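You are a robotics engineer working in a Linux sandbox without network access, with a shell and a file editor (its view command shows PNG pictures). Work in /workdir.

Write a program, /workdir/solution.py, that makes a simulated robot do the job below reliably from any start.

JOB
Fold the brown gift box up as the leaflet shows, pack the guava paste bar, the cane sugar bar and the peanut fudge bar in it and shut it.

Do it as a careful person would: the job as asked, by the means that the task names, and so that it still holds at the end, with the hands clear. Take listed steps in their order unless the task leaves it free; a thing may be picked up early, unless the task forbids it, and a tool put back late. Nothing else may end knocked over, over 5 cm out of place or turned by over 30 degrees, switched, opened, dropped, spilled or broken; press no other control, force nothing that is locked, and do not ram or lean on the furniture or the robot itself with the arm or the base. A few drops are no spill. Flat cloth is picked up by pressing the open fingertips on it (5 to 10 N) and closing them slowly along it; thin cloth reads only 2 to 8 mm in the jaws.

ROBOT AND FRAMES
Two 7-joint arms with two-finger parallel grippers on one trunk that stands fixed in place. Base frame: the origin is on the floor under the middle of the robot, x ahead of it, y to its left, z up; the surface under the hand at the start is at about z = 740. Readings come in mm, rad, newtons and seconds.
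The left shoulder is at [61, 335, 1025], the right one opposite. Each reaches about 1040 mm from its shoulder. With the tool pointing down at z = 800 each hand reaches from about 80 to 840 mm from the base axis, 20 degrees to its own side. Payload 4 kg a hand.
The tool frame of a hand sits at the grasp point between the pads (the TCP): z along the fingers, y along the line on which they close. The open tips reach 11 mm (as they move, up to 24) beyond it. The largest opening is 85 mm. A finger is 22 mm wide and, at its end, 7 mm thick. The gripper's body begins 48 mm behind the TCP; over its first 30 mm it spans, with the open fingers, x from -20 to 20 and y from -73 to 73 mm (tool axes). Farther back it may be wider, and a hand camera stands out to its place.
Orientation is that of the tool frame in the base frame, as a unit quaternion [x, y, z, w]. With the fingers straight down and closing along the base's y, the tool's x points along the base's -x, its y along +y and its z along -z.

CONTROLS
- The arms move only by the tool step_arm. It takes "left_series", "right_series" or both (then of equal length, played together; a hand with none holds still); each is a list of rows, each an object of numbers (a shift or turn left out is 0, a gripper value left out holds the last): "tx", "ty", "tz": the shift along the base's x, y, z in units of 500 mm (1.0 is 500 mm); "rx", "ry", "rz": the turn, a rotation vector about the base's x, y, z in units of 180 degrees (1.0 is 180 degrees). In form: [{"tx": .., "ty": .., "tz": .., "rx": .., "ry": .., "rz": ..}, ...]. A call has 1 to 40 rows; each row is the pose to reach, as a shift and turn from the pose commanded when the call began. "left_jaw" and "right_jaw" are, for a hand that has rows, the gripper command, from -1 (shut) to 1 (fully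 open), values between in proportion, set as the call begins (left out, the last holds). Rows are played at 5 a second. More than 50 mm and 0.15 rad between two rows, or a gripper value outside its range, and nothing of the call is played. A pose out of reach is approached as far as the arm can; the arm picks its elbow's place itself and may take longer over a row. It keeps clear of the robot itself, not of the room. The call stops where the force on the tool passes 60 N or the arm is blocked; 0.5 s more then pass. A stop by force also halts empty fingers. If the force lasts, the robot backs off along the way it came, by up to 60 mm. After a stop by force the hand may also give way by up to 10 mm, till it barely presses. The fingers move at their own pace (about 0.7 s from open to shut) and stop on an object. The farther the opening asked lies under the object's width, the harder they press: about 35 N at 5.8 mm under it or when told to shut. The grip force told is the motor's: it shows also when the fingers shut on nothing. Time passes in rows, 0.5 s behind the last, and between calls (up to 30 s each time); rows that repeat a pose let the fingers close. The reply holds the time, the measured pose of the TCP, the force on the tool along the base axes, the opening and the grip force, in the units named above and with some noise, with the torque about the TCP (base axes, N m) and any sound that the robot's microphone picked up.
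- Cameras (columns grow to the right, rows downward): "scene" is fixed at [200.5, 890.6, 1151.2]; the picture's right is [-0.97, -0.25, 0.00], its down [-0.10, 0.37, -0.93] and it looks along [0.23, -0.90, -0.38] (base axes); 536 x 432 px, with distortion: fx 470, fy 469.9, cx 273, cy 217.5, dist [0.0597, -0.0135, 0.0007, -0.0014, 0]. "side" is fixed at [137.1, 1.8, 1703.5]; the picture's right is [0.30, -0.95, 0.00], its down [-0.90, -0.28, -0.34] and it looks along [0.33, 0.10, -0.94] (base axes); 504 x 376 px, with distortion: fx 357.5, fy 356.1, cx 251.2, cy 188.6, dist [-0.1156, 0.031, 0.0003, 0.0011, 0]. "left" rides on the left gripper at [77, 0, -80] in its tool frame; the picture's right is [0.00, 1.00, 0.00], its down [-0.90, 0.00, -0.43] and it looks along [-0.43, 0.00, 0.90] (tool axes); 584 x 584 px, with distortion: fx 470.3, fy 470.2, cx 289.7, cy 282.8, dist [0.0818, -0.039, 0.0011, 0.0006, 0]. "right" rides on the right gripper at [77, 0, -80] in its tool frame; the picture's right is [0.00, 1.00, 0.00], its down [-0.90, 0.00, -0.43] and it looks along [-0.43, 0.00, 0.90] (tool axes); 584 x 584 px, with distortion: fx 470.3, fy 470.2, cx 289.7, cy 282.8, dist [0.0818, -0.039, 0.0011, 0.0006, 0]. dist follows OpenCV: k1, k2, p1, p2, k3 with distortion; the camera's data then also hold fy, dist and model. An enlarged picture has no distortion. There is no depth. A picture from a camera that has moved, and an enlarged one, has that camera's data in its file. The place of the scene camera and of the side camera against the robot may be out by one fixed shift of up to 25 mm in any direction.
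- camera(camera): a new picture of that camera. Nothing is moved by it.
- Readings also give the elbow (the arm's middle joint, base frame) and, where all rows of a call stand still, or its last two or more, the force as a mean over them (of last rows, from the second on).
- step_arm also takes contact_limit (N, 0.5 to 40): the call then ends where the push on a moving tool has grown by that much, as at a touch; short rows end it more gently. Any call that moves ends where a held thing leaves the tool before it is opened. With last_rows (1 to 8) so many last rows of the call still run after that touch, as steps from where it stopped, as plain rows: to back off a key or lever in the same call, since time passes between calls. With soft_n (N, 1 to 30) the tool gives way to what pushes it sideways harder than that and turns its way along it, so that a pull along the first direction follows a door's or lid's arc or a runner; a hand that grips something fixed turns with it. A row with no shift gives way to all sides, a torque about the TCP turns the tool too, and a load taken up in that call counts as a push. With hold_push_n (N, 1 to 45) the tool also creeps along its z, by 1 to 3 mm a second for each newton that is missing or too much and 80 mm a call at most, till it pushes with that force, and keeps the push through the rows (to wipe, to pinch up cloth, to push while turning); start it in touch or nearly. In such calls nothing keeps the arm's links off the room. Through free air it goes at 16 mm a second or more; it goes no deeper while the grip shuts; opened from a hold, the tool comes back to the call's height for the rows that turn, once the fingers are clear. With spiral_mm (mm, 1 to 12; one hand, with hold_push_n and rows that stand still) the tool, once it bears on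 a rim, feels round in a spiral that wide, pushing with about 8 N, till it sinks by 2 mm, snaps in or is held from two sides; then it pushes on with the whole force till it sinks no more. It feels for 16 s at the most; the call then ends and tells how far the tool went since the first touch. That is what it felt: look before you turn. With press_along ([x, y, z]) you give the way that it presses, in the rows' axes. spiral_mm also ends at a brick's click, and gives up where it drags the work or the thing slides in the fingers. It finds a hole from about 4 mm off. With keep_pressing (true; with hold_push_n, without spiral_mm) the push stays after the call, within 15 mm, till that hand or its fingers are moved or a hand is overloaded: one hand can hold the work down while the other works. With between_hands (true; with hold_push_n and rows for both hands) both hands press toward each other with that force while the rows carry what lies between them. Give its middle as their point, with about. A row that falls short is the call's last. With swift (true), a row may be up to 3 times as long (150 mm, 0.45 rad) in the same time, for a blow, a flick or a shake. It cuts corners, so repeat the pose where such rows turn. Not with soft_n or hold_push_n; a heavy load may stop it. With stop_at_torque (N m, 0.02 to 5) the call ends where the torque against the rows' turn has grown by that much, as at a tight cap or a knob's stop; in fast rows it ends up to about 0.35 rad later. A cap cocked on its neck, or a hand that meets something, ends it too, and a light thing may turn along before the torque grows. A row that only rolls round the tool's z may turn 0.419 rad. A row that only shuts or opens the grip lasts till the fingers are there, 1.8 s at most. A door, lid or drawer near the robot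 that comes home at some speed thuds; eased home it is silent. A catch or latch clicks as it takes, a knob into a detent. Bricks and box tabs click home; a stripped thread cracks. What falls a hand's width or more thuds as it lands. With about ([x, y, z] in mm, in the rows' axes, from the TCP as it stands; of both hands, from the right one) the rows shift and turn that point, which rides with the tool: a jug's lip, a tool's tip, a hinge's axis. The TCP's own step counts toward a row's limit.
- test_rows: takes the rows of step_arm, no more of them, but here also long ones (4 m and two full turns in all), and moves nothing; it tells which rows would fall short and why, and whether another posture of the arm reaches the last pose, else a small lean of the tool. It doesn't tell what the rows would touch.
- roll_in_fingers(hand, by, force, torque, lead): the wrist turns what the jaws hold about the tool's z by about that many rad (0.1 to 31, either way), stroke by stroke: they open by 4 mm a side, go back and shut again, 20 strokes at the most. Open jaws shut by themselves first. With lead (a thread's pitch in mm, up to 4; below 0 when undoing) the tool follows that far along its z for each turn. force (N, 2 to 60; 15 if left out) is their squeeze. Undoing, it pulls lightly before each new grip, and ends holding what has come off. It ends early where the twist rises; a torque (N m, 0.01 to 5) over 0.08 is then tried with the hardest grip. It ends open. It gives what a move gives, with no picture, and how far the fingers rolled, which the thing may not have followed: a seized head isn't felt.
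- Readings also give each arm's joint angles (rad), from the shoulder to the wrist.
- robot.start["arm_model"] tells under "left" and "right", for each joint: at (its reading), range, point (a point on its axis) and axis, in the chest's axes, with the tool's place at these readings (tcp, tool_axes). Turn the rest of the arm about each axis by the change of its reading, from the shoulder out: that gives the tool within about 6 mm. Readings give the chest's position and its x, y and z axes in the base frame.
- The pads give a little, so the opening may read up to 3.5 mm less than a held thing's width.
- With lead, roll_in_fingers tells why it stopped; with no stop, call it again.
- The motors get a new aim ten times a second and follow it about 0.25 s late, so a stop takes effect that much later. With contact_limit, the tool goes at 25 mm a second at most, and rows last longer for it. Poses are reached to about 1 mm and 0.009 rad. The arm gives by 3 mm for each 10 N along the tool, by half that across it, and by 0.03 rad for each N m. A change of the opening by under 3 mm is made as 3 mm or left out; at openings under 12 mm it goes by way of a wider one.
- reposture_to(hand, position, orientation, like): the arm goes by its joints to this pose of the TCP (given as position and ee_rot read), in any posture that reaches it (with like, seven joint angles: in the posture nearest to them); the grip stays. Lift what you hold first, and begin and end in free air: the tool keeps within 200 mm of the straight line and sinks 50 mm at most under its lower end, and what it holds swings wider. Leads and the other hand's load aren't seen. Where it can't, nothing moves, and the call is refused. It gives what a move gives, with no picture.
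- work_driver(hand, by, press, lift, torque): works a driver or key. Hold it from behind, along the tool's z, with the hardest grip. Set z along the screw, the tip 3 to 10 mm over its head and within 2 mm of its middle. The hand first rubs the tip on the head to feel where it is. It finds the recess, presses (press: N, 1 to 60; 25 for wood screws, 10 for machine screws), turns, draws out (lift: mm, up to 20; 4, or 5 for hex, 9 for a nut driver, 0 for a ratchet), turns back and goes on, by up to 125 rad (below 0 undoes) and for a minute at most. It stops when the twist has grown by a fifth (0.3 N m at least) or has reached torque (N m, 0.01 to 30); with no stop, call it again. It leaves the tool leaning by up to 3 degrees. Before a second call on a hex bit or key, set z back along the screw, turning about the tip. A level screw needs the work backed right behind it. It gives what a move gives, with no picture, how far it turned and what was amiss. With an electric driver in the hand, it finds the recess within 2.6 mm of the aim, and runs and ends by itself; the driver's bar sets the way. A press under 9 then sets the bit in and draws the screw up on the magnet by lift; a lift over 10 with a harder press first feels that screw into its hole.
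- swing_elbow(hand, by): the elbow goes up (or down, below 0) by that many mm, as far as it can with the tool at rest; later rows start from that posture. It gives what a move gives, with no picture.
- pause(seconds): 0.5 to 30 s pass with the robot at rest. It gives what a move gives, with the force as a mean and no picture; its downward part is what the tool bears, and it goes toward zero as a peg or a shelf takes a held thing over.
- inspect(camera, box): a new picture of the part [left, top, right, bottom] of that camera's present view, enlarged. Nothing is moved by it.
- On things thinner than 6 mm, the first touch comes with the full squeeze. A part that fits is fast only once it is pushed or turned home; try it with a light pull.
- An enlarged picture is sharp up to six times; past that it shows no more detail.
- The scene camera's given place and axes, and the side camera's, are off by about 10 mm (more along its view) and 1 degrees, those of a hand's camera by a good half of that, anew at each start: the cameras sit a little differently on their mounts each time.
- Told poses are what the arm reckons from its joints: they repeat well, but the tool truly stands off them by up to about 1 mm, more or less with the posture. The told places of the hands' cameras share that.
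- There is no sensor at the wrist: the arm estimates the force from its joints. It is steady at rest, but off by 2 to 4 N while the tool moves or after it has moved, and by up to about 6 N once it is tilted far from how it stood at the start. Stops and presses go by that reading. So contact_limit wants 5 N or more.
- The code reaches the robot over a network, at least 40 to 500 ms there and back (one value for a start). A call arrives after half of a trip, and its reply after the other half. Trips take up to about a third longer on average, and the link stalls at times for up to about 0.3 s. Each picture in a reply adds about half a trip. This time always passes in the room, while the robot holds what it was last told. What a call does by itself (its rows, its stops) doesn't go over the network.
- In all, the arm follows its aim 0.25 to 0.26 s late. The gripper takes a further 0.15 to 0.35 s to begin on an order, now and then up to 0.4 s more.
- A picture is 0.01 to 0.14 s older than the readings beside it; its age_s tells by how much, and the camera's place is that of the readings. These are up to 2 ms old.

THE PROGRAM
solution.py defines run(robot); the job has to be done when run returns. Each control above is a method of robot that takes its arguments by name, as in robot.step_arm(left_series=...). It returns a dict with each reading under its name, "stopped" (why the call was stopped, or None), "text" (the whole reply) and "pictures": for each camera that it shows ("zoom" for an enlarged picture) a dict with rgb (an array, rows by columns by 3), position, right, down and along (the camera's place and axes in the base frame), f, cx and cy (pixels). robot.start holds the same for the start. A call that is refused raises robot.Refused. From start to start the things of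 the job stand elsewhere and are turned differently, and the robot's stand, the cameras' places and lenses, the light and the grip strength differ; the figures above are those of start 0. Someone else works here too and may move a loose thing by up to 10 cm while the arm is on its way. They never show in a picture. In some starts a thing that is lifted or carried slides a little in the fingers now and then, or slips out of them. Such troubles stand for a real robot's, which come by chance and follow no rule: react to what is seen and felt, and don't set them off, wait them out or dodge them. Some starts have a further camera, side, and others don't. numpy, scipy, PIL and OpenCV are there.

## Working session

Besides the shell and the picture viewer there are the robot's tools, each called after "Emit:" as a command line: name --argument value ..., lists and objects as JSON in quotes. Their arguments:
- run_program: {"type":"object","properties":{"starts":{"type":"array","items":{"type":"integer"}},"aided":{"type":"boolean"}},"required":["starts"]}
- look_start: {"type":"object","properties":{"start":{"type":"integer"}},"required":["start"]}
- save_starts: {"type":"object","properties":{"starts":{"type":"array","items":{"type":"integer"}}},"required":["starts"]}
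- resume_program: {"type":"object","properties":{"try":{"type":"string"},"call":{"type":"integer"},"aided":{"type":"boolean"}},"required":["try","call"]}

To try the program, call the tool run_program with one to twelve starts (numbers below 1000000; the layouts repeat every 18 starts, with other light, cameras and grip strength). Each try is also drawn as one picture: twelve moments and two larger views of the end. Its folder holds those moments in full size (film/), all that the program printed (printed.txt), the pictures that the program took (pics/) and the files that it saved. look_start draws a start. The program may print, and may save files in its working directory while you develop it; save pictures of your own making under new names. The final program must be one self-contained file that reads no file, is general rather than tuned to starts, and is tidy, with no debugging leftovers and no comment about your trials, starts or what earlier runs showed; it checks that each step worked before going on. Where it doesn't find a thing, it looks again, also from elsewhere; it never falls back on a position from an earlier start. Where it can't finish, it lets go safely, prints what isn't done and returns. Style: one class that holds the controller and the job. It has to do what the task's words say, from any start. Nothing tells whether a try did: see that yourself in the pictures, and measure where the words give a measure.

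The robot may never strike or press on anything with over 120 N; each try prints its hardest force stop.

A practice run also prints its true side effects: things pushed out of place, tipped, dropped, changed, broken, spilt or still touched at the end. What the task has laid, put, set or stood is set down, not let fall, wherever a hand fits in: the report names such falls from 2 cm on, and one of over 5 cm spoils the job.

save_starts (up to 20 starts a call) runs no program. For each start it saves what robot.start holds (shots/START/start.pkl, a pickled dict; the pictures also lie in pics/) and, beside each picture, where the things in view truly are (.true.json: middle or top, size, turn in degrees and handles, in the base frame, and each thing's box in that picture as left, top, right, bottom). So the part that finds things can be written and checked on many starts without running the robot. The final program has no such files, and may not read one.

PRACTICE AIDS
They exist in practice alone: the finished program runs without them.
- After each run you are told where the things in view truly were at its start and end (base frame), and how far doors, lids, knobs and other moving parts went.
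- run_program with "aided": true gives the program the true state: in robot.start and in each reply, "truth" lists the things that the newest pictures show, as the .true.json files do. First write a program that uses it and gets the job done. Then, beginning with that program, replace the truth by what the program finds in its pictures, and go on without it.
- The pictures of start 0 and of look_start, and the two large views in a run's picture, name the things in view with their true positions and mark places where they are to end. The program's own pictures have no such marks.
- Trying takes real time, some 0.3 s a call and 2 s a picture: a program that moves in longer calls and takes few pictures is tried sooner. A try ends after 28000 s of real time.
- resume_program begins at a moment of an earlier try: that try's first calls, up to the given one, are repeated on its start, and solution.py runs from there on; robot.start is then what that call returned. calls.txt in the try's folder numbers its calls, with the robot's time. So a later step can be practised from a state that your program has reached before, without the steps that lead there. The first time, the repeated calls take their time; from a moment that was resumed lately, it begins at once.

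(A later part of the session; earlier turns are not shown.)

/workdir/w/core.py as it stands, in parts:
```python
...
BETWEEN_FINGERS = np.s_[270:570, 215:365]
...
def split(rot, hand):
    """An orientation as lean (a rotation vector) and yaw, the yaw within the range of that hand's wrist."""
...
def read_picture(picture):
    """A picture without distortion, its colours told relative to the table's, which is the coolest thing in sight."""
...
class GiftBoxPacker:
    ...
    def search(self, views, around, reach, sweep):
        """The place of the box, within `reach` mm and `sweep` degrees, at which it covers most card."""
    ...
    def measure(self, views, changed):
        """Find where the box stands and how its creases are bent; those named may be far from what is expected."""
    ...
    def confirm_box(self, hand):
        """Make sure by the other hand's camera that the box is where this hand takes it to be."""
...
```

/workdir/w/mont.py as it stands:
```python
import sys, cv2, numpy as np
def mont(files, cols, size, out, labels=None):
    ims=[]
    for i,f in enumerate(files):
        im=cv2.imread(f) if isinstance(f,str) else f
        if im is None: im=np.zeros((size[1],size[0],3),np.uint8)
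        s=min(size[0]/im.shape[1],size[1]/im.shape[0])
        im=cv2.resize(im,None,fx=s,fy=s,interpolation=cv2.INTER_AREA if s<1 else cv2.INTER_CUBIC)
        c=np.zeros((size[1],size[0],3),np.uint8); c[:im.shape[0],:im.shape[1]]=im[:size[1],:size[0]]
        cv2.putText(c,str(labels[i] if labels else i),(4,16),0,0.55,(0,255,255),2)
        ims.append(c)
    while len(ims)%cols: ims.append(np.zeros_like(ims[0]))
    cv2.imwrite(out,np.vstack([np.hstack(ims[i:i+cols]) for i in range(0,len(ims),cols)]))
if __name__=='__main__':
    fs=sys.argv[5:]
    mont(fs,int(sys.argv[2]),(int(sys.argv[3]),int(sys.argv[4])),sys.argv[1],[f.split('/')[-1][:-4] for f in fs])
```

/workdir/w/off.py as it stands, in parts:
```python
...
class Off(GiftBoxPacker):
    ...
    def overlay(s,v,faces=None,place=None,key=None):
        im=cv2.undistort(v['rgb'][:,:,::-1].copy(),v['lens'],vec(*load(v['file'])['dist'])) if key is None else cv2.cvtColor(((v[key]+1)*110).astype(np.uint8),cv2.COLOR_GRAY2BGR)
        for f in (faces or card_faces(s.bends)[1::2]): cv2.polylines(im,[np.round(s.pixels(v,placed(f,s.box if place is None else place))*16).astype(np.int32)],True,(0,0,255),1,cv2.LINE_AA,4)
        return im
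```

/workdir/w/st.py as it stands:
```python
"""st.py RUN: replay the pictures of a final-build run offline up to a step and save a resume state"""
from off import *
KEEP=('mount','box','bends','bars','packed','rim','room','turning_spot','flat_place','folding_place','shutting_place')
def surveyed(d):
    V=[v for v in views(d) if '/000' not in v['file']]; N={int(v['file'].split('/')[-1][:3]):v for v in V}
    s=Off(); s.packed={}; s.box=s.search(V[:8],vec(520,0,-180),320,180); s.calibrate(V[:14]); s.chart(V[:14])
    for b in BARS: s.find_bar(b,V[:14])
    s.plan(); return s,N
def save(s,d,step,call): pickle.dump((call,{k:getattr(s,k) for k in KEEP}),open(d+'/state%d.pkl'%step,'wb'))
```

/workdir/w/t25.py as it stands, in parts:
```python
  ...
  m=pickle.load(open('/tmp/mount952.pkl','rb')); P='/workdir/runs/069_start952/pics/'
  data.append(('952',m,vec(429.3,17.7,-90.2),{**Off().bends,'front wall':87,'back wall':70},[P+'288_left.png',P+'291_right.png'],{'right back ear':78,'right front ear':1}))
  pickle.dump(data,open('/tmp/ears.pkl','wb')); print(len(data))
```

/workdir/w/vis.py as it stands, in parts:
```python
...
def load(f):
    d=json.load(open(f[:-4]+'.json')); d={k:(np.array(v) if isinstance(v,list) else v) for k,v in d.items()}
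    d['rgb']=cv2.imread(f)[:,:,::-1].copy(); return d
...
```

```bash
cd /workdir/w; cat > t33.py <<'E'
from off import *
def pat(v): return np.float32(cv2.GaussianBlur(v['green'],(0,0),3)-cv2.GaussianBlur(v['green'],(0,0),12))[BETWEEN_FINGERS]
tiles=[]
for d in sorted(sum([glob.glob('/workdir/runs/'+a+'*') for a in sys.argv[1:]],[])):
    last=None; out=[]
    for f in sorted(glob.glob(d+'/pics/*.json')):
        if '/000' in f or 'true' in f: continue
        z=json.load(open(f))['position'][2]-740-80-22.3
        if abs(z-8)<3: last=f[:-4]+'png'
        elif abs(z-30)<4 and last:
            a,b=(read_picture(load(x)) for x in (last,f[:-4]+'png')); l=cv2.matchTemplate(pat(b),pat(a)[6:-6,6:-6],cv2.TM_CCOEFF_NORMED).max(); out.append('%s:%.2f'%(f.split('/')[-1][:3],l))
            if l<0.6: tiles.append(np.vstack([cv2.resize(cv2.imread(x),(260,260)) for x in (last,f[:-4]+'png')]))
            last=None
    print(d[-9:],*out)
if tiles: cv2.imwrite('/tmp/m2.png',np.hstack(tiles[:6]))
E
python3 t33.py 069_start945 071; python3 - <<'E'
import cv2,numpy as np,glob
ims=[cv2.resize(cv2.imread(sorted(glob.glob(d+'/film/*.png'))[-1]),(268,216)) for d in sorted(glob.glob('/workdir/runs/071*'))]
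cv2.imwrite('/tmp/m.png',np.hstack(ims))
E
```

```text
_start945 074:1.00 101:0.95 127:1.00 481:0.97 516:0.13 577:0.97 626:0.97
start1800 090:1.00 116:0.99 517:0.05 578:0.95 612:0.98 663:0.94
start1801 072:1.00 100:1.00 126:0.98 487:0.97 521:0.94 569:0.91
start1803 089:0.01 147:1.00 173:1.00 532:0.07 593:0.96 626:0.95 675:0.95
start1804 071:1.00 098:0.99 462:0.95 496:0.97 544:0.94
start1805 069:1.00 097:1.00 123:0.99 500:0.96 534:0.95 582:0.84
```

View /tmp/m2.png

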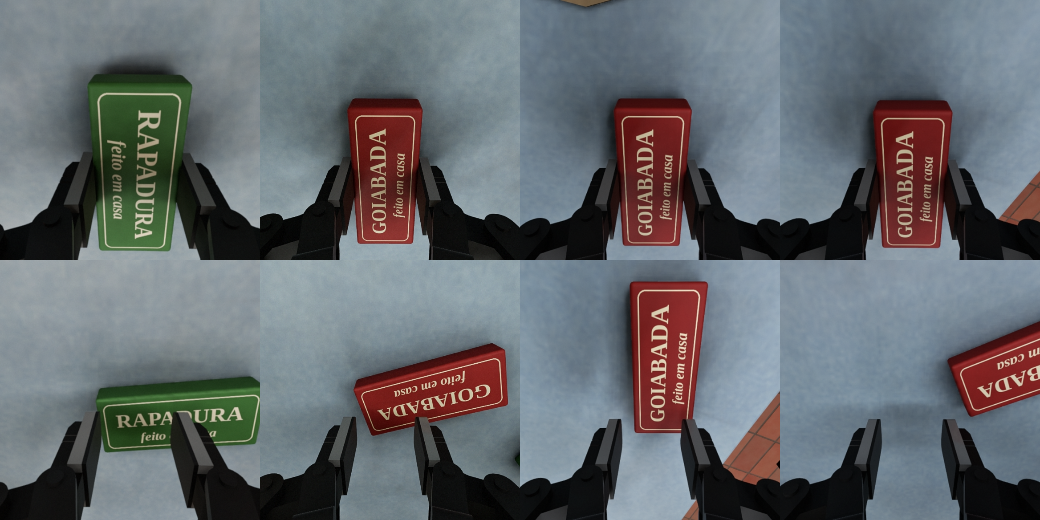

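View /tmp/m.png

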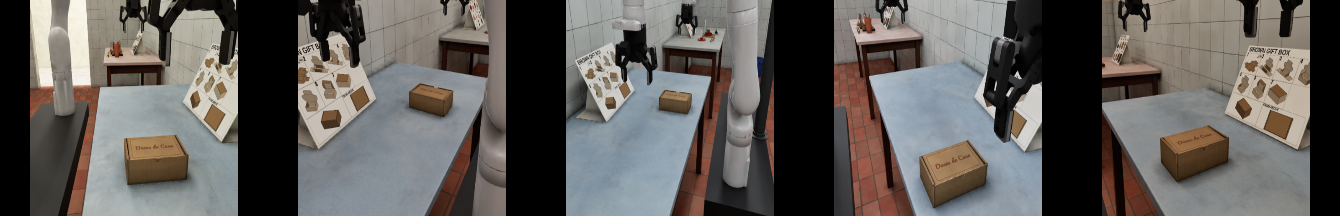

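Emit:
run_program --starts '[1806,1808,1810,1811,1813]'

```text
start 1806: the program ran to its end; ended at 1850 s after 753 calls; force stops 0; side effects: none; picture: runs/072_start1806/film.png
truly, at the start (base frame, mm): brown gift box middle [399.0, -31.0, 741.0], turned -52.0 degrees; guava paste bar middle [387.0, 266.0, 748.0], turned 117.0 degrees; brown gift box inside top [402.0, -29.0, 742.0], turned -52.0 degrees; cane sugar bar middle [589.0, 334.0, 748.0], turned -52.0 degrees; peanut fudge bar middle [433.0, -323.0, 748.0], turned 74.0 degrees; brown gift box right wall top middle [495.0, -156.0, 741.0], turned to 0.0 degrees (shut 90.0, open 0.0); brown gift box right inner wall middle [516.0, -183.0, 741.0], turned to 0.0 degrees (shut 90.0, open 0.0); brown gift box right outer wall middle [474.0, -129.0, 741.0], turned to -0.0 degrees (shut 90.0, open 0.0); brown gift box right back ear middle [537.0, -68.0, 741.0], turned to 0.0 degrees (shut 90.0, open 0.0); brown gift box right front ear middle [400.0, -174.0, 741.0], turned to -0.0 degrees (shut 90.0, open 0.0); brown gift box right lid wing middle [603.0, -8.0, 741.0], turned to 0.0 degrees (shut 90.0, open 0.0); brown gift box back wall middle [469.0, 23.0, 741.0], turned to -0.0 degrees (shut 90.0, open 0.0); brown gift box left lid wing middle [473.0, 161.0, 741.0], turned to 0.0 degrees (shut 90.0, open 0.0); brown gift box front wall middle [330.0, -85.0, 741.0], turned to 0.0 degrees (shut 90.0, open 0.0); brown gift box lid middle [538.0, 75.0, 741.0], turned to -0.0 degrees (shut 90.0, open 0.0); brown gift box left back ear middle [398.0, 111.0, 741.0], turned to 0.0 degrees (shut 90.0, open 0.0)
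truly, at the end (base frame, mm): brown gift box middle [431.0, -150.0, 741.0], turned 0.0 degrees; guava paste bar middle [481.0, -146.0, 750.0], turned 89.0 degrees; brown gift box inside top [431.0, -146.0, 742.0], turned 0.0 degrees; cane sugar bar middle [380.0, -144.0, 750.0], turned 90.0 degrees; peanut fudge bar middle [431.0, -148.0, 750.0], turned -91.0 degrees; brown gift box front wall middle [432.0, -206.0, 773.0], turned to 89.4 degrees (shut 90.0, open 0.0); brown gift box tuck flap middle [432.0, -204.0, 772.0], turned to 88.4 degrees (shut 90.0, open 0.0); brown gift box lid middle [431.0, -150.0, 803.0], turned to 91.2 degrees (shut 90.0, open 0.0); brown gift box left wall top middle [343.0, -150.0, 805.0], turned to 88.5 degrees (shut 90.0, open 0.0); brown gift box right wall top middle [520.0, -150.0, 805.0], turned to 88.8 degrees (shut 90.0, open 0.0); brown gift box left front ear middle [343.0, -181.0, 772.0], turned to 89.6 degrees (shut 90.0, open 0.0); brown gift box right front ear middle [520.0, -181.0, 772.0], turned to 89.5 degrees (shut 90.0, open 0.0); brown gift box left lid wing middle [351.0, -150.0, 779.0], turned to 94.3 degrees (shut 90.0, open 0.0); brown gift box right lid wing middle [511.0, -150.0, 779.0], turned to 96.1 degrees (shut 90.0, open 0.0); brown gift box left inner wall middle [346.0, -150.0, 774.0], turned to 90.9 degrees (shut 90.0, open 0.0); brown gift box right inner wall middle [517.0, -150.0, 774.0], turned to 90.5 degrees (shut 90.0, open 0.0)
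truly, parts that move: brown gift box right wall top turns from 90 (shut) to 0 (open) degrees: 0 at the start, -0.3 to 103.5 on the way, 88.8 at the end; brown gift box right inner wall turns from 90 (shut) to 0 (open) degrees: 0 at the start, 0 to 101.2 on the way, 90.5 at the end; brown gift box right outer wall turns from 90 (shut) to 0 (open) degrees: -0 at the start, -0.1 to 90.4 on the way, 89.6 at the end; brown gift box right back ear turns from 90 (shut) to 0 (open) degrees: 0 at the start, -18.4 to 154.8 on the way, 89.5 at the end; brown gift box right front ear turns from 90 (shut) to 0 (open) degrees: -0 at the start, -12.7 to 155.3 on the way, 89.5 at the end; brown gift box right lid wing turns from 90 (shut) to 0 (open) degrees: 0 at the start, -0.1 to 160.8 on the way, 96.1 at the end; brown gift box back wall turns from 90 (shut) to 0 (open) degrees: -0 at the start, -0 to 148.4 on the way, 91 at the end; brown gift box left lid wing turns from 90 (shut) to 0 (open) degrees: 0 at the start, 0 to 158.3 on the way, 94.3 at the end
Trouble: the bar has slipped
Trouble: the bar has slipped
The box is folded, packed and shut.

start 1808: the program ran to its end; ended at 1717 s after 679 calls; force stops 0; side effects: none; picture: runs/072_start1808/film.png
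truly, at the start (base frame, mm): brown gift box middle [449.0, 46.0, 741.0], turned -91.0 degrees; guava paste bar middle [551.0, 311.0, 748.0], turned -66.0 degrees; brown gift box inside top [453.0, 46.0, 742.0], turned -91.0 degrees; cane sugar bar middle [671.0, 189.0, 750.0], turned 176.0 degrees; peanut fudge bar middle [488.0, -398.0, 748.0], turned 123.0 degrees; brown gift box right inner wall middle [447.0, -146.0, 741.0], turned to -0.0 degrees (shut 90.0, open 0.0); brown gift box right wall top middle [447.0, -112.0, 741.0], turned to -0.0 degrees (shut 90.0, open 0.0); brown gift box right outer wall middle [447.0, -77.0, 741.0], turned to -0.0 degrees (shut 90.0, open 0.0); brown gift box right front ear middle [361.0, -67.0, 741.0], turned to -0.0 degrees (shut 90.0, open 0.0); brown gift box left outer wall middle [451.0, 169.0, 741.0], turned to 0.0 degrees (shut 90.0, open 0.0); brown gift box left wall top middle [451.0, 203.0, 741.0], turned to 0.0 degrees (shut 90.0, open 0.0); brown gift box right back ear middle [534.0, -69.0, 741.0], turned to 0.0 degrees (shut 90.0, open 0.0); brown gift box left front ear middle [364.0, 160.0, 741.0], turned to -0.0 degrees (shut 90.0, open 0.0); brown gift box left inner wall middle [451.0, 237.0, 741.0], turned to 0.0 degrees (shut 90.0, open 0.0); brown gift box left back ear middle [537.0, 158.0, 741.0], turned to 0.0 degrees (shut 90.0, open 0.0); brown gift box front wall middle [361.0, 47.0, 741.0], turned to 0.0 degrees (shut 90.0, open 0.0)
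truly, at the end (base frame, mm): brown gift box middle [467.0, -150.0, 741.0], turned 1.0 degrees; guava paste bar middle [518.0, -147.0, 750.0], turned -89.0 degrees; cane sugar bar middle [417.0, -152.0, 750.0], turned 92.0 degrees; peanut fudge bar middle [468.0, -151.0, 750.0], turned -89.0 degrees; brown gift box front wall middle [468.0, -207.0, 773.0], turned to 89.5 degrees (shut 90.0, open 0.0); brown gift box tuck flap middle [468.0, -205.0, 772.0], turned to 88.3 degrees (shut 90.0, open 0.0); brown gift box left wall top middle [379.0, -151.0, 805.0], turned to 88.3 degrees (shut 90.0, open 0.0); brown gift box lid middle [467.0, -150.0, 803.0], turned to 91.3 degrees (shut 90.0, open 0.0); brown gift box left front ear middle [379.0, -183.0, 772.0], turned to 89.7 degrees (shut 90.0, open 0.0); brown gift box left lid wing middle [387.0, -151.0, 779.0], turned to 95.0 degrees (shut 90.0, open 0.0); brown gift box right wall top middle [556.0, -149.0, 805.0], turned to 88.6 degrees (shut 90.0, open 0.0); brown gift box right front ear middle [556.0, -181.0, 772.0], turned to 89.5 degrees (shut 90.0, open 0.0); brown gift box left inner wall middle [382.0, -151.0, 774.0], turned to 91.0 degrees (shut 90.0, open 0.0); brown gift box left outer wall middle [376.0, -151.0, 773.0], turned to 89.6 degrees (shut 90.0, open 0.0); brown gift box right lid wing middle [548.0, -149.0, 779.0], turned to 95.6 degrees (shut 90.0, open 0.0); brown gift box right inner wall middle [553.0, -149.0, 774.0], turned to 90.8 degrees (shut 90.0, open 0.0)
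truly, parts that move: brown gift box right inner wall turns from 90 (shut) to 0 (open) degrees: -0 at the start, -0 to 106.1 on the way, 90.8 at the end; brown gift box right wall top turns from 90 (shut) to 0 (open) degrees: -0 at the start, -0.3 to 103.8 on the way, 88.6 at the end; brown gift box right outer wall turns from 90 (shut) to 0 (open) degrees: -0 at the start, -0 to 90.4 on the way, 89.6 at the end; brown gift box right front ear turns from 90 (shut) to 0 (open) degrees: -0 at the start, -10.8 to 152.2 on the way, 89.5 at the end; brown gift box left outer wall turns from 90 (shut) to 0 (open) degrees: 0 at the start, 0 to 90.4 on the way, 89.6 at the end; brown gift box left wall top turns from 90 (shut) to 0 (open) degrees: 0 at the start, 0 to 103.8 on the way, 88.3 at the end; brown gift box right back ear turns from 90 (shut) to 0 (open) degrees: 0 at the start, -20.8 to 154.5 on the way, 89.5 at the end; brown gift box left front ear turns from 90 (shut) to 0 (open) degrees: -0 at the start, -0.9 to 151.4 on the way, 89.7 at the end
Trouble: the guava paste bar is gone
The box is folded, packed and shut.

start 1810: the program ran to its end; ended at 1677 s after 647 calls; force stops 0; side effects: none; picture: runs/072_start1810/film.png
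truly, at the start (base frame, mm): brown gift box middle [503.0, 64.0, 741.0], turned -152.0 degrees; guava paste bar middle [584.0, 288.0, 748.0], turned -55.0 degrees; brown gift box inside top [505.0, 61.0, 742.0], turned -152.0 degrees; cane sugar bar middle [431.0, 429.0, 748.0], turned -72.0 degrees; peanut fudge bar middle [449.0, -418.0, 748.0], turned 145.0 degrees; brown gift box right lid wing middle [492.0, -141.0, 741.0], turned to 0.0 degrees (shut 90.0, open 0.0); brown gift box lid middle [585.0, -90.0, 741.0], turned to -0.0 degrees (shut 90.0, open 0.0); brown gift box tuck flap middle [624.0, -164.0, 741.0], turned to -0.0 degrees (shut 90.0, open 0.0); brown gift box right back ear middle [444.0, -65.0, 741.0], turned to 0.0 degrees (shut 90.0, open 0.0); brown gift box back wall middle [545.0, -13.0, 741.0], turned to -0.0 degrees (shut 90.0, open 0.0); brown gift box left lid wing middle [680.0, -41.0, 741.0], turned to 0.0 degrees (shut 90.0, open 0.0); brown gift box right outer wall middle [395.0, 7.0, 741.0], turned to -0.0 degrees (shut 90.0, open 0.0); brown gift box right wall top middle [364.0, -9.0, 741.0], turned to -0.0 degrees (shut 90.0, open 0.0); brown gift box right inner wall middle [335.0, -25.0, 741.0], turned to -0.0 degrees (shut 90.0, open 0.0); brown gift box left back ear middle [644.0, 41.0, 741.0], turned to 0.0 degrees (shut 90.0, open 0.0); brown gift box left front ear middle [563.0, 194.0, 741.0], turned to -0.0 degrees (shut 90.0, open 0.0)
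truly, at the end (base frame, mm): brown gift box middle [463.0, -152.0, 741.0], turned 0.0 degrees; guava paste bar middle [515.0, -147.0, 750.0], turned -90.0 degrees; brown gift box inside top [463.0, -148.0, 742.0], turned 0.0 degrees; cane sugar bar middle [414.0, -148.0, 750.0], turned -90.0 degrees; peanut fudge bar middle [465.0, -150.0, 750.0], turned 89.0 degrees; brown gift box front wall middle [463.0, -208.0, 773.0], turned to 89.4 degrees (shut 90.0, open 0.0); brown gift box tuck flap middle [463.0, -206.0, 772.0], turned to 88.4 degrees (shut 90.0, open 0.0); brown gift box lid middle [463.0, -151.0, 803.0], turned to 91.2 degrees (shut 90.0, open 0.0); brown gift box left wall top middle [374.0, -152.0, 805.0], turned to 88.4 degrees (shut 90.0, open 0.0); brown gift box left front ear middle [374.0, -183.0, 772.0], turned to 89.9 degrees (shut 90.0, open 0.0); brown gift box right wall top middle [552.0, -151.0, 805.0], turned to 88.5 degrees (shut 90.0, open 0.0); brown gift box left lid wing middle [383.0, -152.0, 779.0], turned to 95.4 degrees (shut 90.0, open 0.0); brown gift box right front ear middle [552.0, -183.0, 772.0], turned to 89.5 degrees (shut 90.0, open 0.0); brown gift box left inner wall middle [377.0, -152.0, 774.0], turned to 90.9 degrees (shut 90.0, open 0.0); brown gift box left outer wall middle [372.0, -152.0, 773.0], turned to 89.6 degrees (shut 90.0, open 0.0); brown gift box right lid wing middle [544.0, -151.0, 779.0], turned to 92.2 degrees (shut 90.0, open 0.0)
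truly, parts that move: brown gift box right lid wing turns from 90 (shut) to 0 (open) degrees: 0 at the start, -0.1 to 157.2 on the way, 92.2 at the end; brown gift box lid turns from 90 (shut) to 0 (open) degrees: -0 at the start, -3.3 to 91.2 on the way, 91.2 at the end; brown gift box tuck flap turns from 90 (shut) to 0 (open) degrees: -0 at the start, -28.1 to 125.9 on the way, 88.4 at the end; brown gift box right back ear turns from 90 (shut) to 0 (open) degrees: 0 at the start, -17 to 151.9 on the way, 89.5 at the end; brown gift box back wall turns from 90 (shut) to 0 (open) degrees: -0 at the start, -0 to 147.9 on the way, 90.9 at the end; brown gift box left lid wing turns from 90 (shut) to 0 (open) degrees: 0 at the start, 0 to 160.5 on the way, 95.4 at the end; brown gift box right outer wall turns from 90 (shut) to 0 (open) degrees: -0 at the start, -0 to 90.4 on the way, 89.6 at the end; brown gift box right wall top turns from 90 (shut) to 0 (open) degrees: -0 at the start, -0.3 to 103.5 on the way, 88.5 at the end
Trouble: the box has shifted
Trouble: the guava paste bar has been moved
The box is folded, packed and shut.

start 1811: the program ran to its end; ended at 1602 s after 639 calls; force stops 0; side effects: none; picture: runs/072_start1811/film.png
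truly, at the start (base frame, mm): brown gift box middle [566.0, -19.0, 741.0], turned -15.0 degrees; guava paste bar middle [465.0, 335.0, 748.0], turned -4.0 degrees; brown gift box inside top [567.0, -15.0, 742.0], turned -15.0 degrees; cane sugar bar middle [705.0, 322.0, 748.0], turned 160.0 degrees; peanut fudge bar middle [466.0, -195.0, 748.0], turned -29.0 degrees; brown gift box front wall middle [543.0, -103.0, 741.0], turned to 0.0 degrees (shut 90.0, open 0.0); brown gift box left front ear middle [434.0, -73.0, 741.0], turned to -0.0 degrees (shut 90.0, open 0.0); brown gift box right front ear middle [652.0, -132.0, 741.0], turned to -0.0 degrees (shut 90.0, open 0.0); brown gift box tuck flap middle [633.0, 231.0, 741.0], turned to -0.0 degrees (shut 90.0, open 0.0); brown gift box left lid wing middle [509.0, 179.0, 741.0], turned to 0.0 degrees (shut 90.0, open 0.0); brown gift box left outer wall middle [447.0, 13.0, 741.0], turned to -0.0 degrees (shut 90.0, open 0.0); brown gift box right outer wall middle [684.0, -51.0, 741.0], turned to -0.0 degrees (shut 90.0, open 0.0); brown gift box left wall top middle [414.0, 22.0, 741.0], turned to 0.0 degrees (shut 90.0, open 0.0); brown gift box lid middle [611.0, 150.0, 741.0], turned to -0.0 degrees (shut 90.0, open 0.0); brown gift box right wall top middle [718.0, -60.0, 741.0], turned to 0.0 degrees (shut 90.0, open 0.0); brown gift box back wall middle [589.0, 66.0, 741.0], turned to -0.0 degrees (shut 90.0, open 0.0)
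truly, at the end (base frame, mm): brown gift box middle [464.0, -150.0, 741.0], turned 0.0 degrees; guava paste bar middle [516.0, -148.0, 750.0], turned -91.0 degrees; brown gift box inside top [464.0, -146.0, 742.0], turned 0.0 degrees; cane sugar bar middle [414.0, -149.0, 750.0], turned 91.0 degrees; peanut fudge bar middle [465.0, -148.0, 750.0], turned -90.0 degrees; brown gift box front wall middle [464.0, -207.0, 773.0], turned to 89.5 degrees (shut 90.0, open 0.0); brown gift box tuck flap middle [464.0, -205.0, 772.0], turned to 88.3 degrees (shut 90.0, open 0.0); brown gift box lid middle [464.0, -150.0, 803.0], turned to 91.3 degrees (shut 90.0, open 0.0); brown gift box left wall top middle [376.0, -150.0, 805.0], turned to 88.7 degrees (shut 90.0, open 0.0); brown gift box left front ear middle [376.0, -182.0, 772.0], turned to 89.8 degrees (shut 90.0, open 0.0); brown gift box right wall top middle [553.0, -150.0, 805.0], turned to 88.4 degrees (shut 90.0, open 0.0); brown gift box left lid wing middle [384.0, -150.0, 779.0], turned to 95.2 degrees (shut 90.0, open 0.0); brown gift box right front ear middle [553.0, -182.0, 772.0], turned to 89.5 degrees (shut 90.0, open 0.0); brown gift box left inner wall middle [378.0, -150.0, 774.0], turned to 90.7 degrees (shut 90.0, open 0.0); brown gift box left outer wall middle [373.0, -150.0, 773.0], turned to 89.6 degrees (shut 90.0, open 0.0); brown gift box right lid wing middle [545.0, -150.0, 779.0], turned to 94.4 degrees (shut 90.0, open 0.0)
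truly, parts that move: brown gift box front wall turns from 90 (shut) to 0 (open) degrees: 0 at the start, 0 to 146.8 on the way, 89.5 at the end; brown gift box left front ear turns from 90 (shut) to 0 (open) degrees: -0 at the start, -0.7 to 152.2 on the way, 89.8 at the end; brown gift box right front ear turns from 90 (shut) to 0 (open) degrees: -0 at the start, -12.3 to 154.6 on the way, 89.5 at the end; brown gift box tuck flap turns from 90 (shut) to 0 (open) degrees: -0 at the start, -27.4 to 126.9 on the way, 88.3 at the end; brown gift box left lid wing turns from 90 (shut) to 0 (open) degrees: 0 at the start, -0.2 to 160.1 on the way, 95.2 at the end; brown gift box left outer wall turns from 90 (shut) to 0 (open) degrees: -0 at the start, -0 to 90.4 on the way, 89.6 at the end; brown gift box right outer wall turns from 90 (shut) to 0 (open) degrees: -0 at the start, -0 to 90.4 on the way, 89.6 at the end; brown gift box left wall top turns from 90 (shut) to 0 (open) degrees: 0 at the start, 0 to 103.7 on the way, 88.7 at the end
The box is folded, packed and shut.

start 1813: the program ran to its end; ended at 1800 s after 719 calls; force stops 0; side effects: none; picture: runs/072_start1813/film.png
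truly, at the start (base frame, mm): brown gift box middle [445.0, 6.0, 741.0], turned -111.0 degrees; guava paste bar middle [436.0, 288.0, 748.0], turned 158.0 degrees; brown gift box inside top [449.0, 4.0, 742.0], turned -111.0 degrees; cane sugar bar middle [540.0, 221.0, 750.0], turned -97.0 degrees; peanut fudge bar middle [543.0, -322.0, 748.0], turned -89.0 degrees; brown gift box left inner wall middle [514.0, 184.0, 741.0], turned to -0.0 degrees (shut 90.0, open 0.0); brown gift box left wall top middle [502.0, 153.0, 741.0], turned to -0.0 degrees (shut 90.0, open 0.0); brown gift box left outer wall middle [490.0, 121.0, 741.0], turned to 0.0 degrees (shut 90.0, open 0.0); brown gift box left front ear middle [405.0, 143.0, 741.0], turned to -0.0 degrees (shut 90.0, open 0.0); brown gift box left back ear middle [567.0, 80.0, 741.0], turned to 0.0 degrees (shut 90.0, open 0.0); brown gift box right wall top middle [388.0, -141.0, 741.0], turned to 0.0 degrees (shut 90.0, open 0.0); brown gift box right inner wall middle [376.0, -172.0, 741.0], turned to 0.0 degrees (shut 90.0, open 0.0); brown gift box right outer wall middle [401.0, -109.0, 741.0], turned to -0.0 degrees (shut 90.0, open 0.0); brown gift box right back ear middle [485.0, -131.0, 741.0], turned to 0.0 degrees (shut 90.0, open 0.0); brown gift box front wall middle [363.0, 38.0, 741.0], turned to -0.0 degrees (shut 90.0, open 0.0); brown gift box left lid wing middle [648.0, 42.0, 741.0], turned to 0.0 degrees (shut 90.0, open 0.0)
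truly, at the end (base frame, mm): brown gift box middle [430.0, -150.0, 741.0], turned 0.0 degrees; guava paste bar middle [480.0, -146.0, 750.0], turned 90.0 degrees; cane sugar bar middle [379.0, -146.0, 750.0], turned -90.0 degrees; peanut fudge bar middle [430.0, -148.0, 750.0], turned 91.0 degrees; brown gift box front wall middle [430.0, -206.0, 773.0], turned to 89.5 degrees (shut 90.0, open 0.0); brown gift box tuck flap middle [430.0, -204.0, 772.0], turned to 88.1 degrees (shut 90.0, open 0.0); brown gift box lid middle [430.0, -150.0, 803.0], turned to 91.5 degrees (shut 90.0, open 0.0); brown gift box left wall top middle [341.0, -150.0, 805.0], turned to 88.8 degrees (shut 90.0, open 0.0); brown gift box right wall top middle [519.0, -149.0, 805.0], turned to 88.7 degrees (shut 90.0, open 0.0); brown gift box left front ear middle [342.0, -182.0, 772.0], turned to 89.6 degrees (shut 90.0, open 0.0); brown gift box right front ear middle [519.0, -181.0, 772.0], turned to 89.5 degrees (shut 90.0, open 0.0); brown gift box left lid wing middle [349.0, -150.0, 779.0], turned to 93.5 degrees (shut 90.0, open 0.0); brown gift box right lid wing middle [511.0, -149.0, 779.0], turned to 94.2 degrees (shut 90.0, open 0.0); brown gift box left inner wall middle [344.0, -150.0, 774.0], turned to 90.6 degrees (shut 90.0, open 0.0); brown gift box right inner wall middle [516.0, -149.0, 774.0], turned to 90.7 degrees (shut 90.0, open 0.0); brown gift box left outer wall middle [339.0, -150.0, 773.0], turned to 89.6 degrees (shut 90.0, open 0.0)
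truly, parts that move: brown gift box left inner wall turns from 90 (shut) to 0 (open) degrees: -0 at the start, -0 to 105.2 on the way, 90.6 at the end; brown gift box left wall top turns from 90 (shut) to 0 (open) degrees: -0 at the start, -0 to 103.7 on the way, 88.8 at the end; brown gift box left outer wall turns from 90 (shut) to 0 (open) degrees: 0 at the start, 0 to 90.4 on the way, 89.6 at the end; brown gift box left front ear turns from 90 (shut) to 0 (open) degrees: -0 at the start, -0.8 to 153.8 on the way, 89.6 at the end; brown gift box left back ear turns from 90 (shut) to 0 (open) degrees: 0 at the start, -19.3 to 153.5 on the way, 89.5 at the end; brown gift box right wall top turns from 90 (shut) to 0 (open) degrees: 0 at the start, -0.3 to 103.6 on the way, 88.7 at the end; brown gift box right inner wall turns from 90 (shut) to 0 (open) degrees: 0 at the start, 0 to 99.4 on the way, 90.7 at the end; brown gift box right outer wall turns from 90 (shut) to 0 (open) degrees: -0 at the start, -0 to 90.4 on the way, 89.6 at the end
Trouble: the bar has slipped
The box is folded, packed and shut.
```

```bash
cd /workdir/w; python3 t33.py 072; python3 - <<'E'
import cv2,numpy as np,glob
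ims=[cv2.resize(cv2.imread(sorted(glob.glob(d+'/film/*.png'))[-1]),(268,216)) for d in sorted(glob.glob('/workdir/runs/072*'))]
a=np.hstack(ims); b=cv2.imread('/tmp/m2.png'); b=np.pad(b,((0,0),(0,a.shape[1]-b.shape[1]),(0,0)))
cv2.imwrite('/tmp/m.png',np.vstack([a,b]))
E
cd ..; for d in runs/071* runs/072*; do cmp -s $d/solution.py solution.py && echo -n "same " || echo -n "DIFF "; done; echo; for d in runs/071_start1800 runs/072_start1810; do ls $d/pics/*.png | xargs -n1 basename | sed 's/_left.png/L/;s/_right.png/R/' | tr '\n' ' '; echo; done
```

```text
start1806 071:0.07 130:0.99 155:1.00 530:0.95 564:0.03 626:0.96 674:0.95
start1808 069:1.00 096:0.99 122:1.00 519:0.95 552:0.97 601:0.95
start1810 071:1.00 098:1.00 487:0.95 521:0.93 570:0.94
start1811 071:1.00 098:1.00 476:0.97 510:0.97 559:0.95
start1813 070:1.00 098:1.00 125:0.99 499:0.00 561:0.97 594:0.96 642:0.95
same same same same same same same same same same 
000L 000R 000_scene.png 000_side.png 007L 009L 012L 014L 019R 021R 024R 026R 031L 033L 036L 041R 044R 046R 052L 064L 068R 072L 086L 090L 098R 112R 116R 124L 134L 138R 141L 151L 155R 158R 168L 171R 175L 195L 199R 202R 218L 222R 225R 243L 247R 251R 268L 271R 275R 279R 290L 293R 297R 301R 320L 323R 326L 330L 349L 352R 355L 359L 370L 373R 376R 380R 390L 394R 397R 401R 416L 419R 422R 426R 454L 457R 461L 465L 492L 495R 498L 511L 516R 517L 536L 539R 544L 547R 551L 554L 556L 558L 561L 574L 577R 578L 589L 592R 595L 608L 611R 612L 622L 625R 628R 637L 640R 644R 658R 662L 663R 672L 675R 678R 696L 699R 702L 720L 723R 726L 730L 737L 741R 745R 749L 764L 767R 772R 776L 793L 796R 
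000L 000R 000_scene.png 000_side.png 007L 009L 012L 014L 019R 021R 025R 027R 032L 034L 037L 042R 045R 047R 053L 068L 071L 080R 095R 098R 106L 118L 121R 125L 147L 150R 153R 170L 174R 177R 196L 199R 204R 221L 225R 228R 232R 244L 247R 250R 255R 274L 277R 280L 284L 303L 306R 309L 314L 324L 327R 331R 335R 345L 348R 352R 356R 370L 374R 377R 381R 408L 411R 415L 419L 446L 449R 452L 464L 467R 470L 483L 486R 487L 497L 500R 503L 516L 520R 521L 530L 533R 536L 546L 549R 552R 565R 569L 570R 580L 583R 586R 604L 607R 610L 628L 631R 634L 638L 645L 648R 652R 656L 672L 675R 679R 683L 701L 704R 
```

View /tmp/m.png

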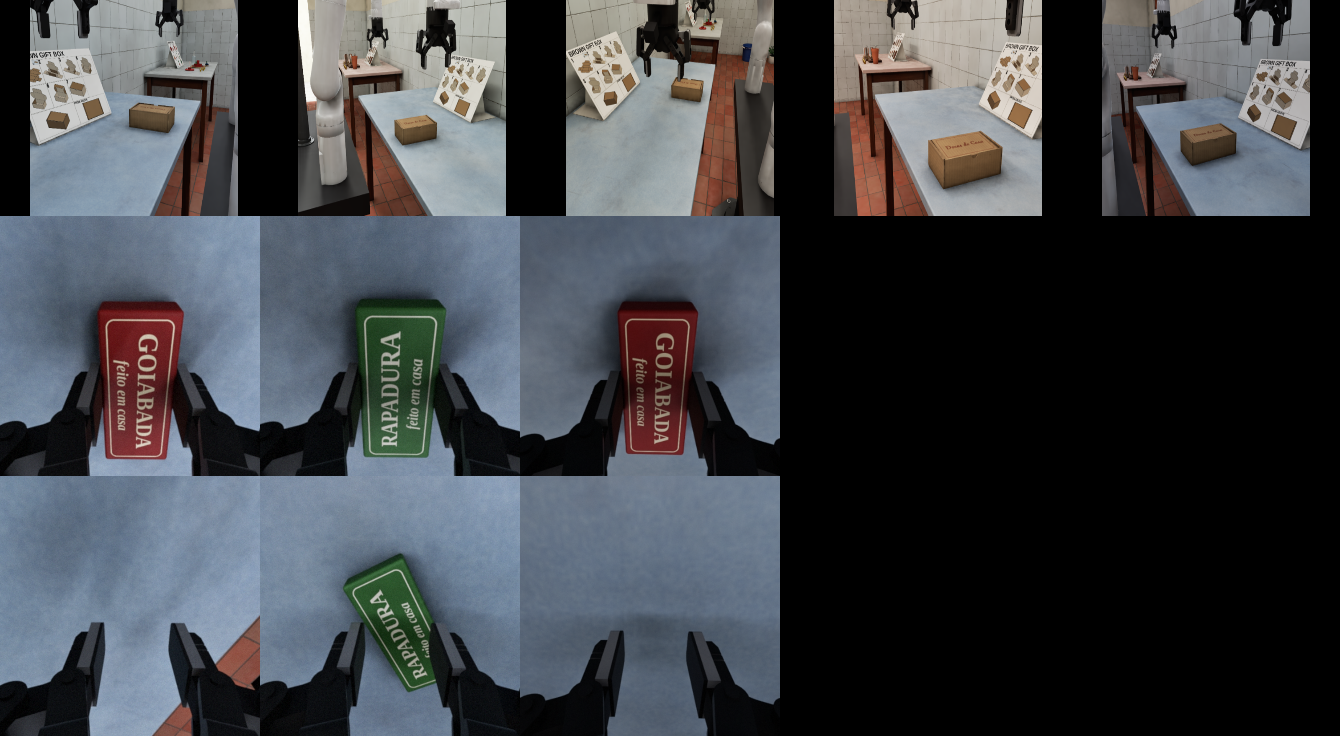

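```bash
cd /workdir/w; cat > t34.py <<'E'
from st import *
ims=[]
for d,pre,c,post in (('071_start1800',(268,271),279,(290,293)),('072_start1810',(221,225),232,(244,247))):
    s,N=surveyed('/workdir/runs/'+d); s.bends.update({'front wall':87,'back wall':87})
    s.box=s.search([N[k] for k in pre],s.flat_place,60,10); s.measure([N[k] for k in pre],{}); s.measure([N[k] for k in pre],{})
    s.box=s.folding_place.copy(); ims.append(s.overlay(N[c])); ims.append(s.overlay(N[c],key='card')); s.snap=lambda h:N[c]
    try: s.confirm_box('left')
    except Trouble: pass
    print(d,s.last); s.measure([N[k] for k in post],{}); print(s.last,(s.box-s.folding_place).round(1))
cv2.imwrite('/tmp/m.png',np.hstack([cv2.resize(i,(340,340)) for i in ims]))
E
python3 t34.py
```

```text
071_start1800 confirm [4.4, 2.4, -0.9] [1.0, 0.5, 0.3] 0.37
fit 0.96 [0.1 0.7 0.1]
072_start1810 confirm [9.2, -3.4, -2.1] [1.2, 0.5, 0.5] 1.36
fit 0.95 [ 0.4 -2.4  0. ]
```

View /tmp/m.png

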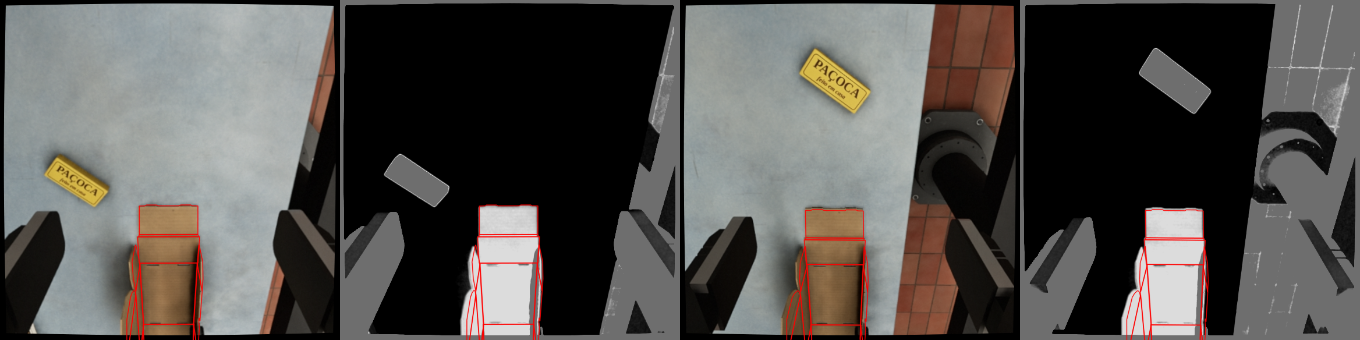

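```bash
cd /workdir; cp solution.py w/final_v1.py
```

```text
(no output)
```

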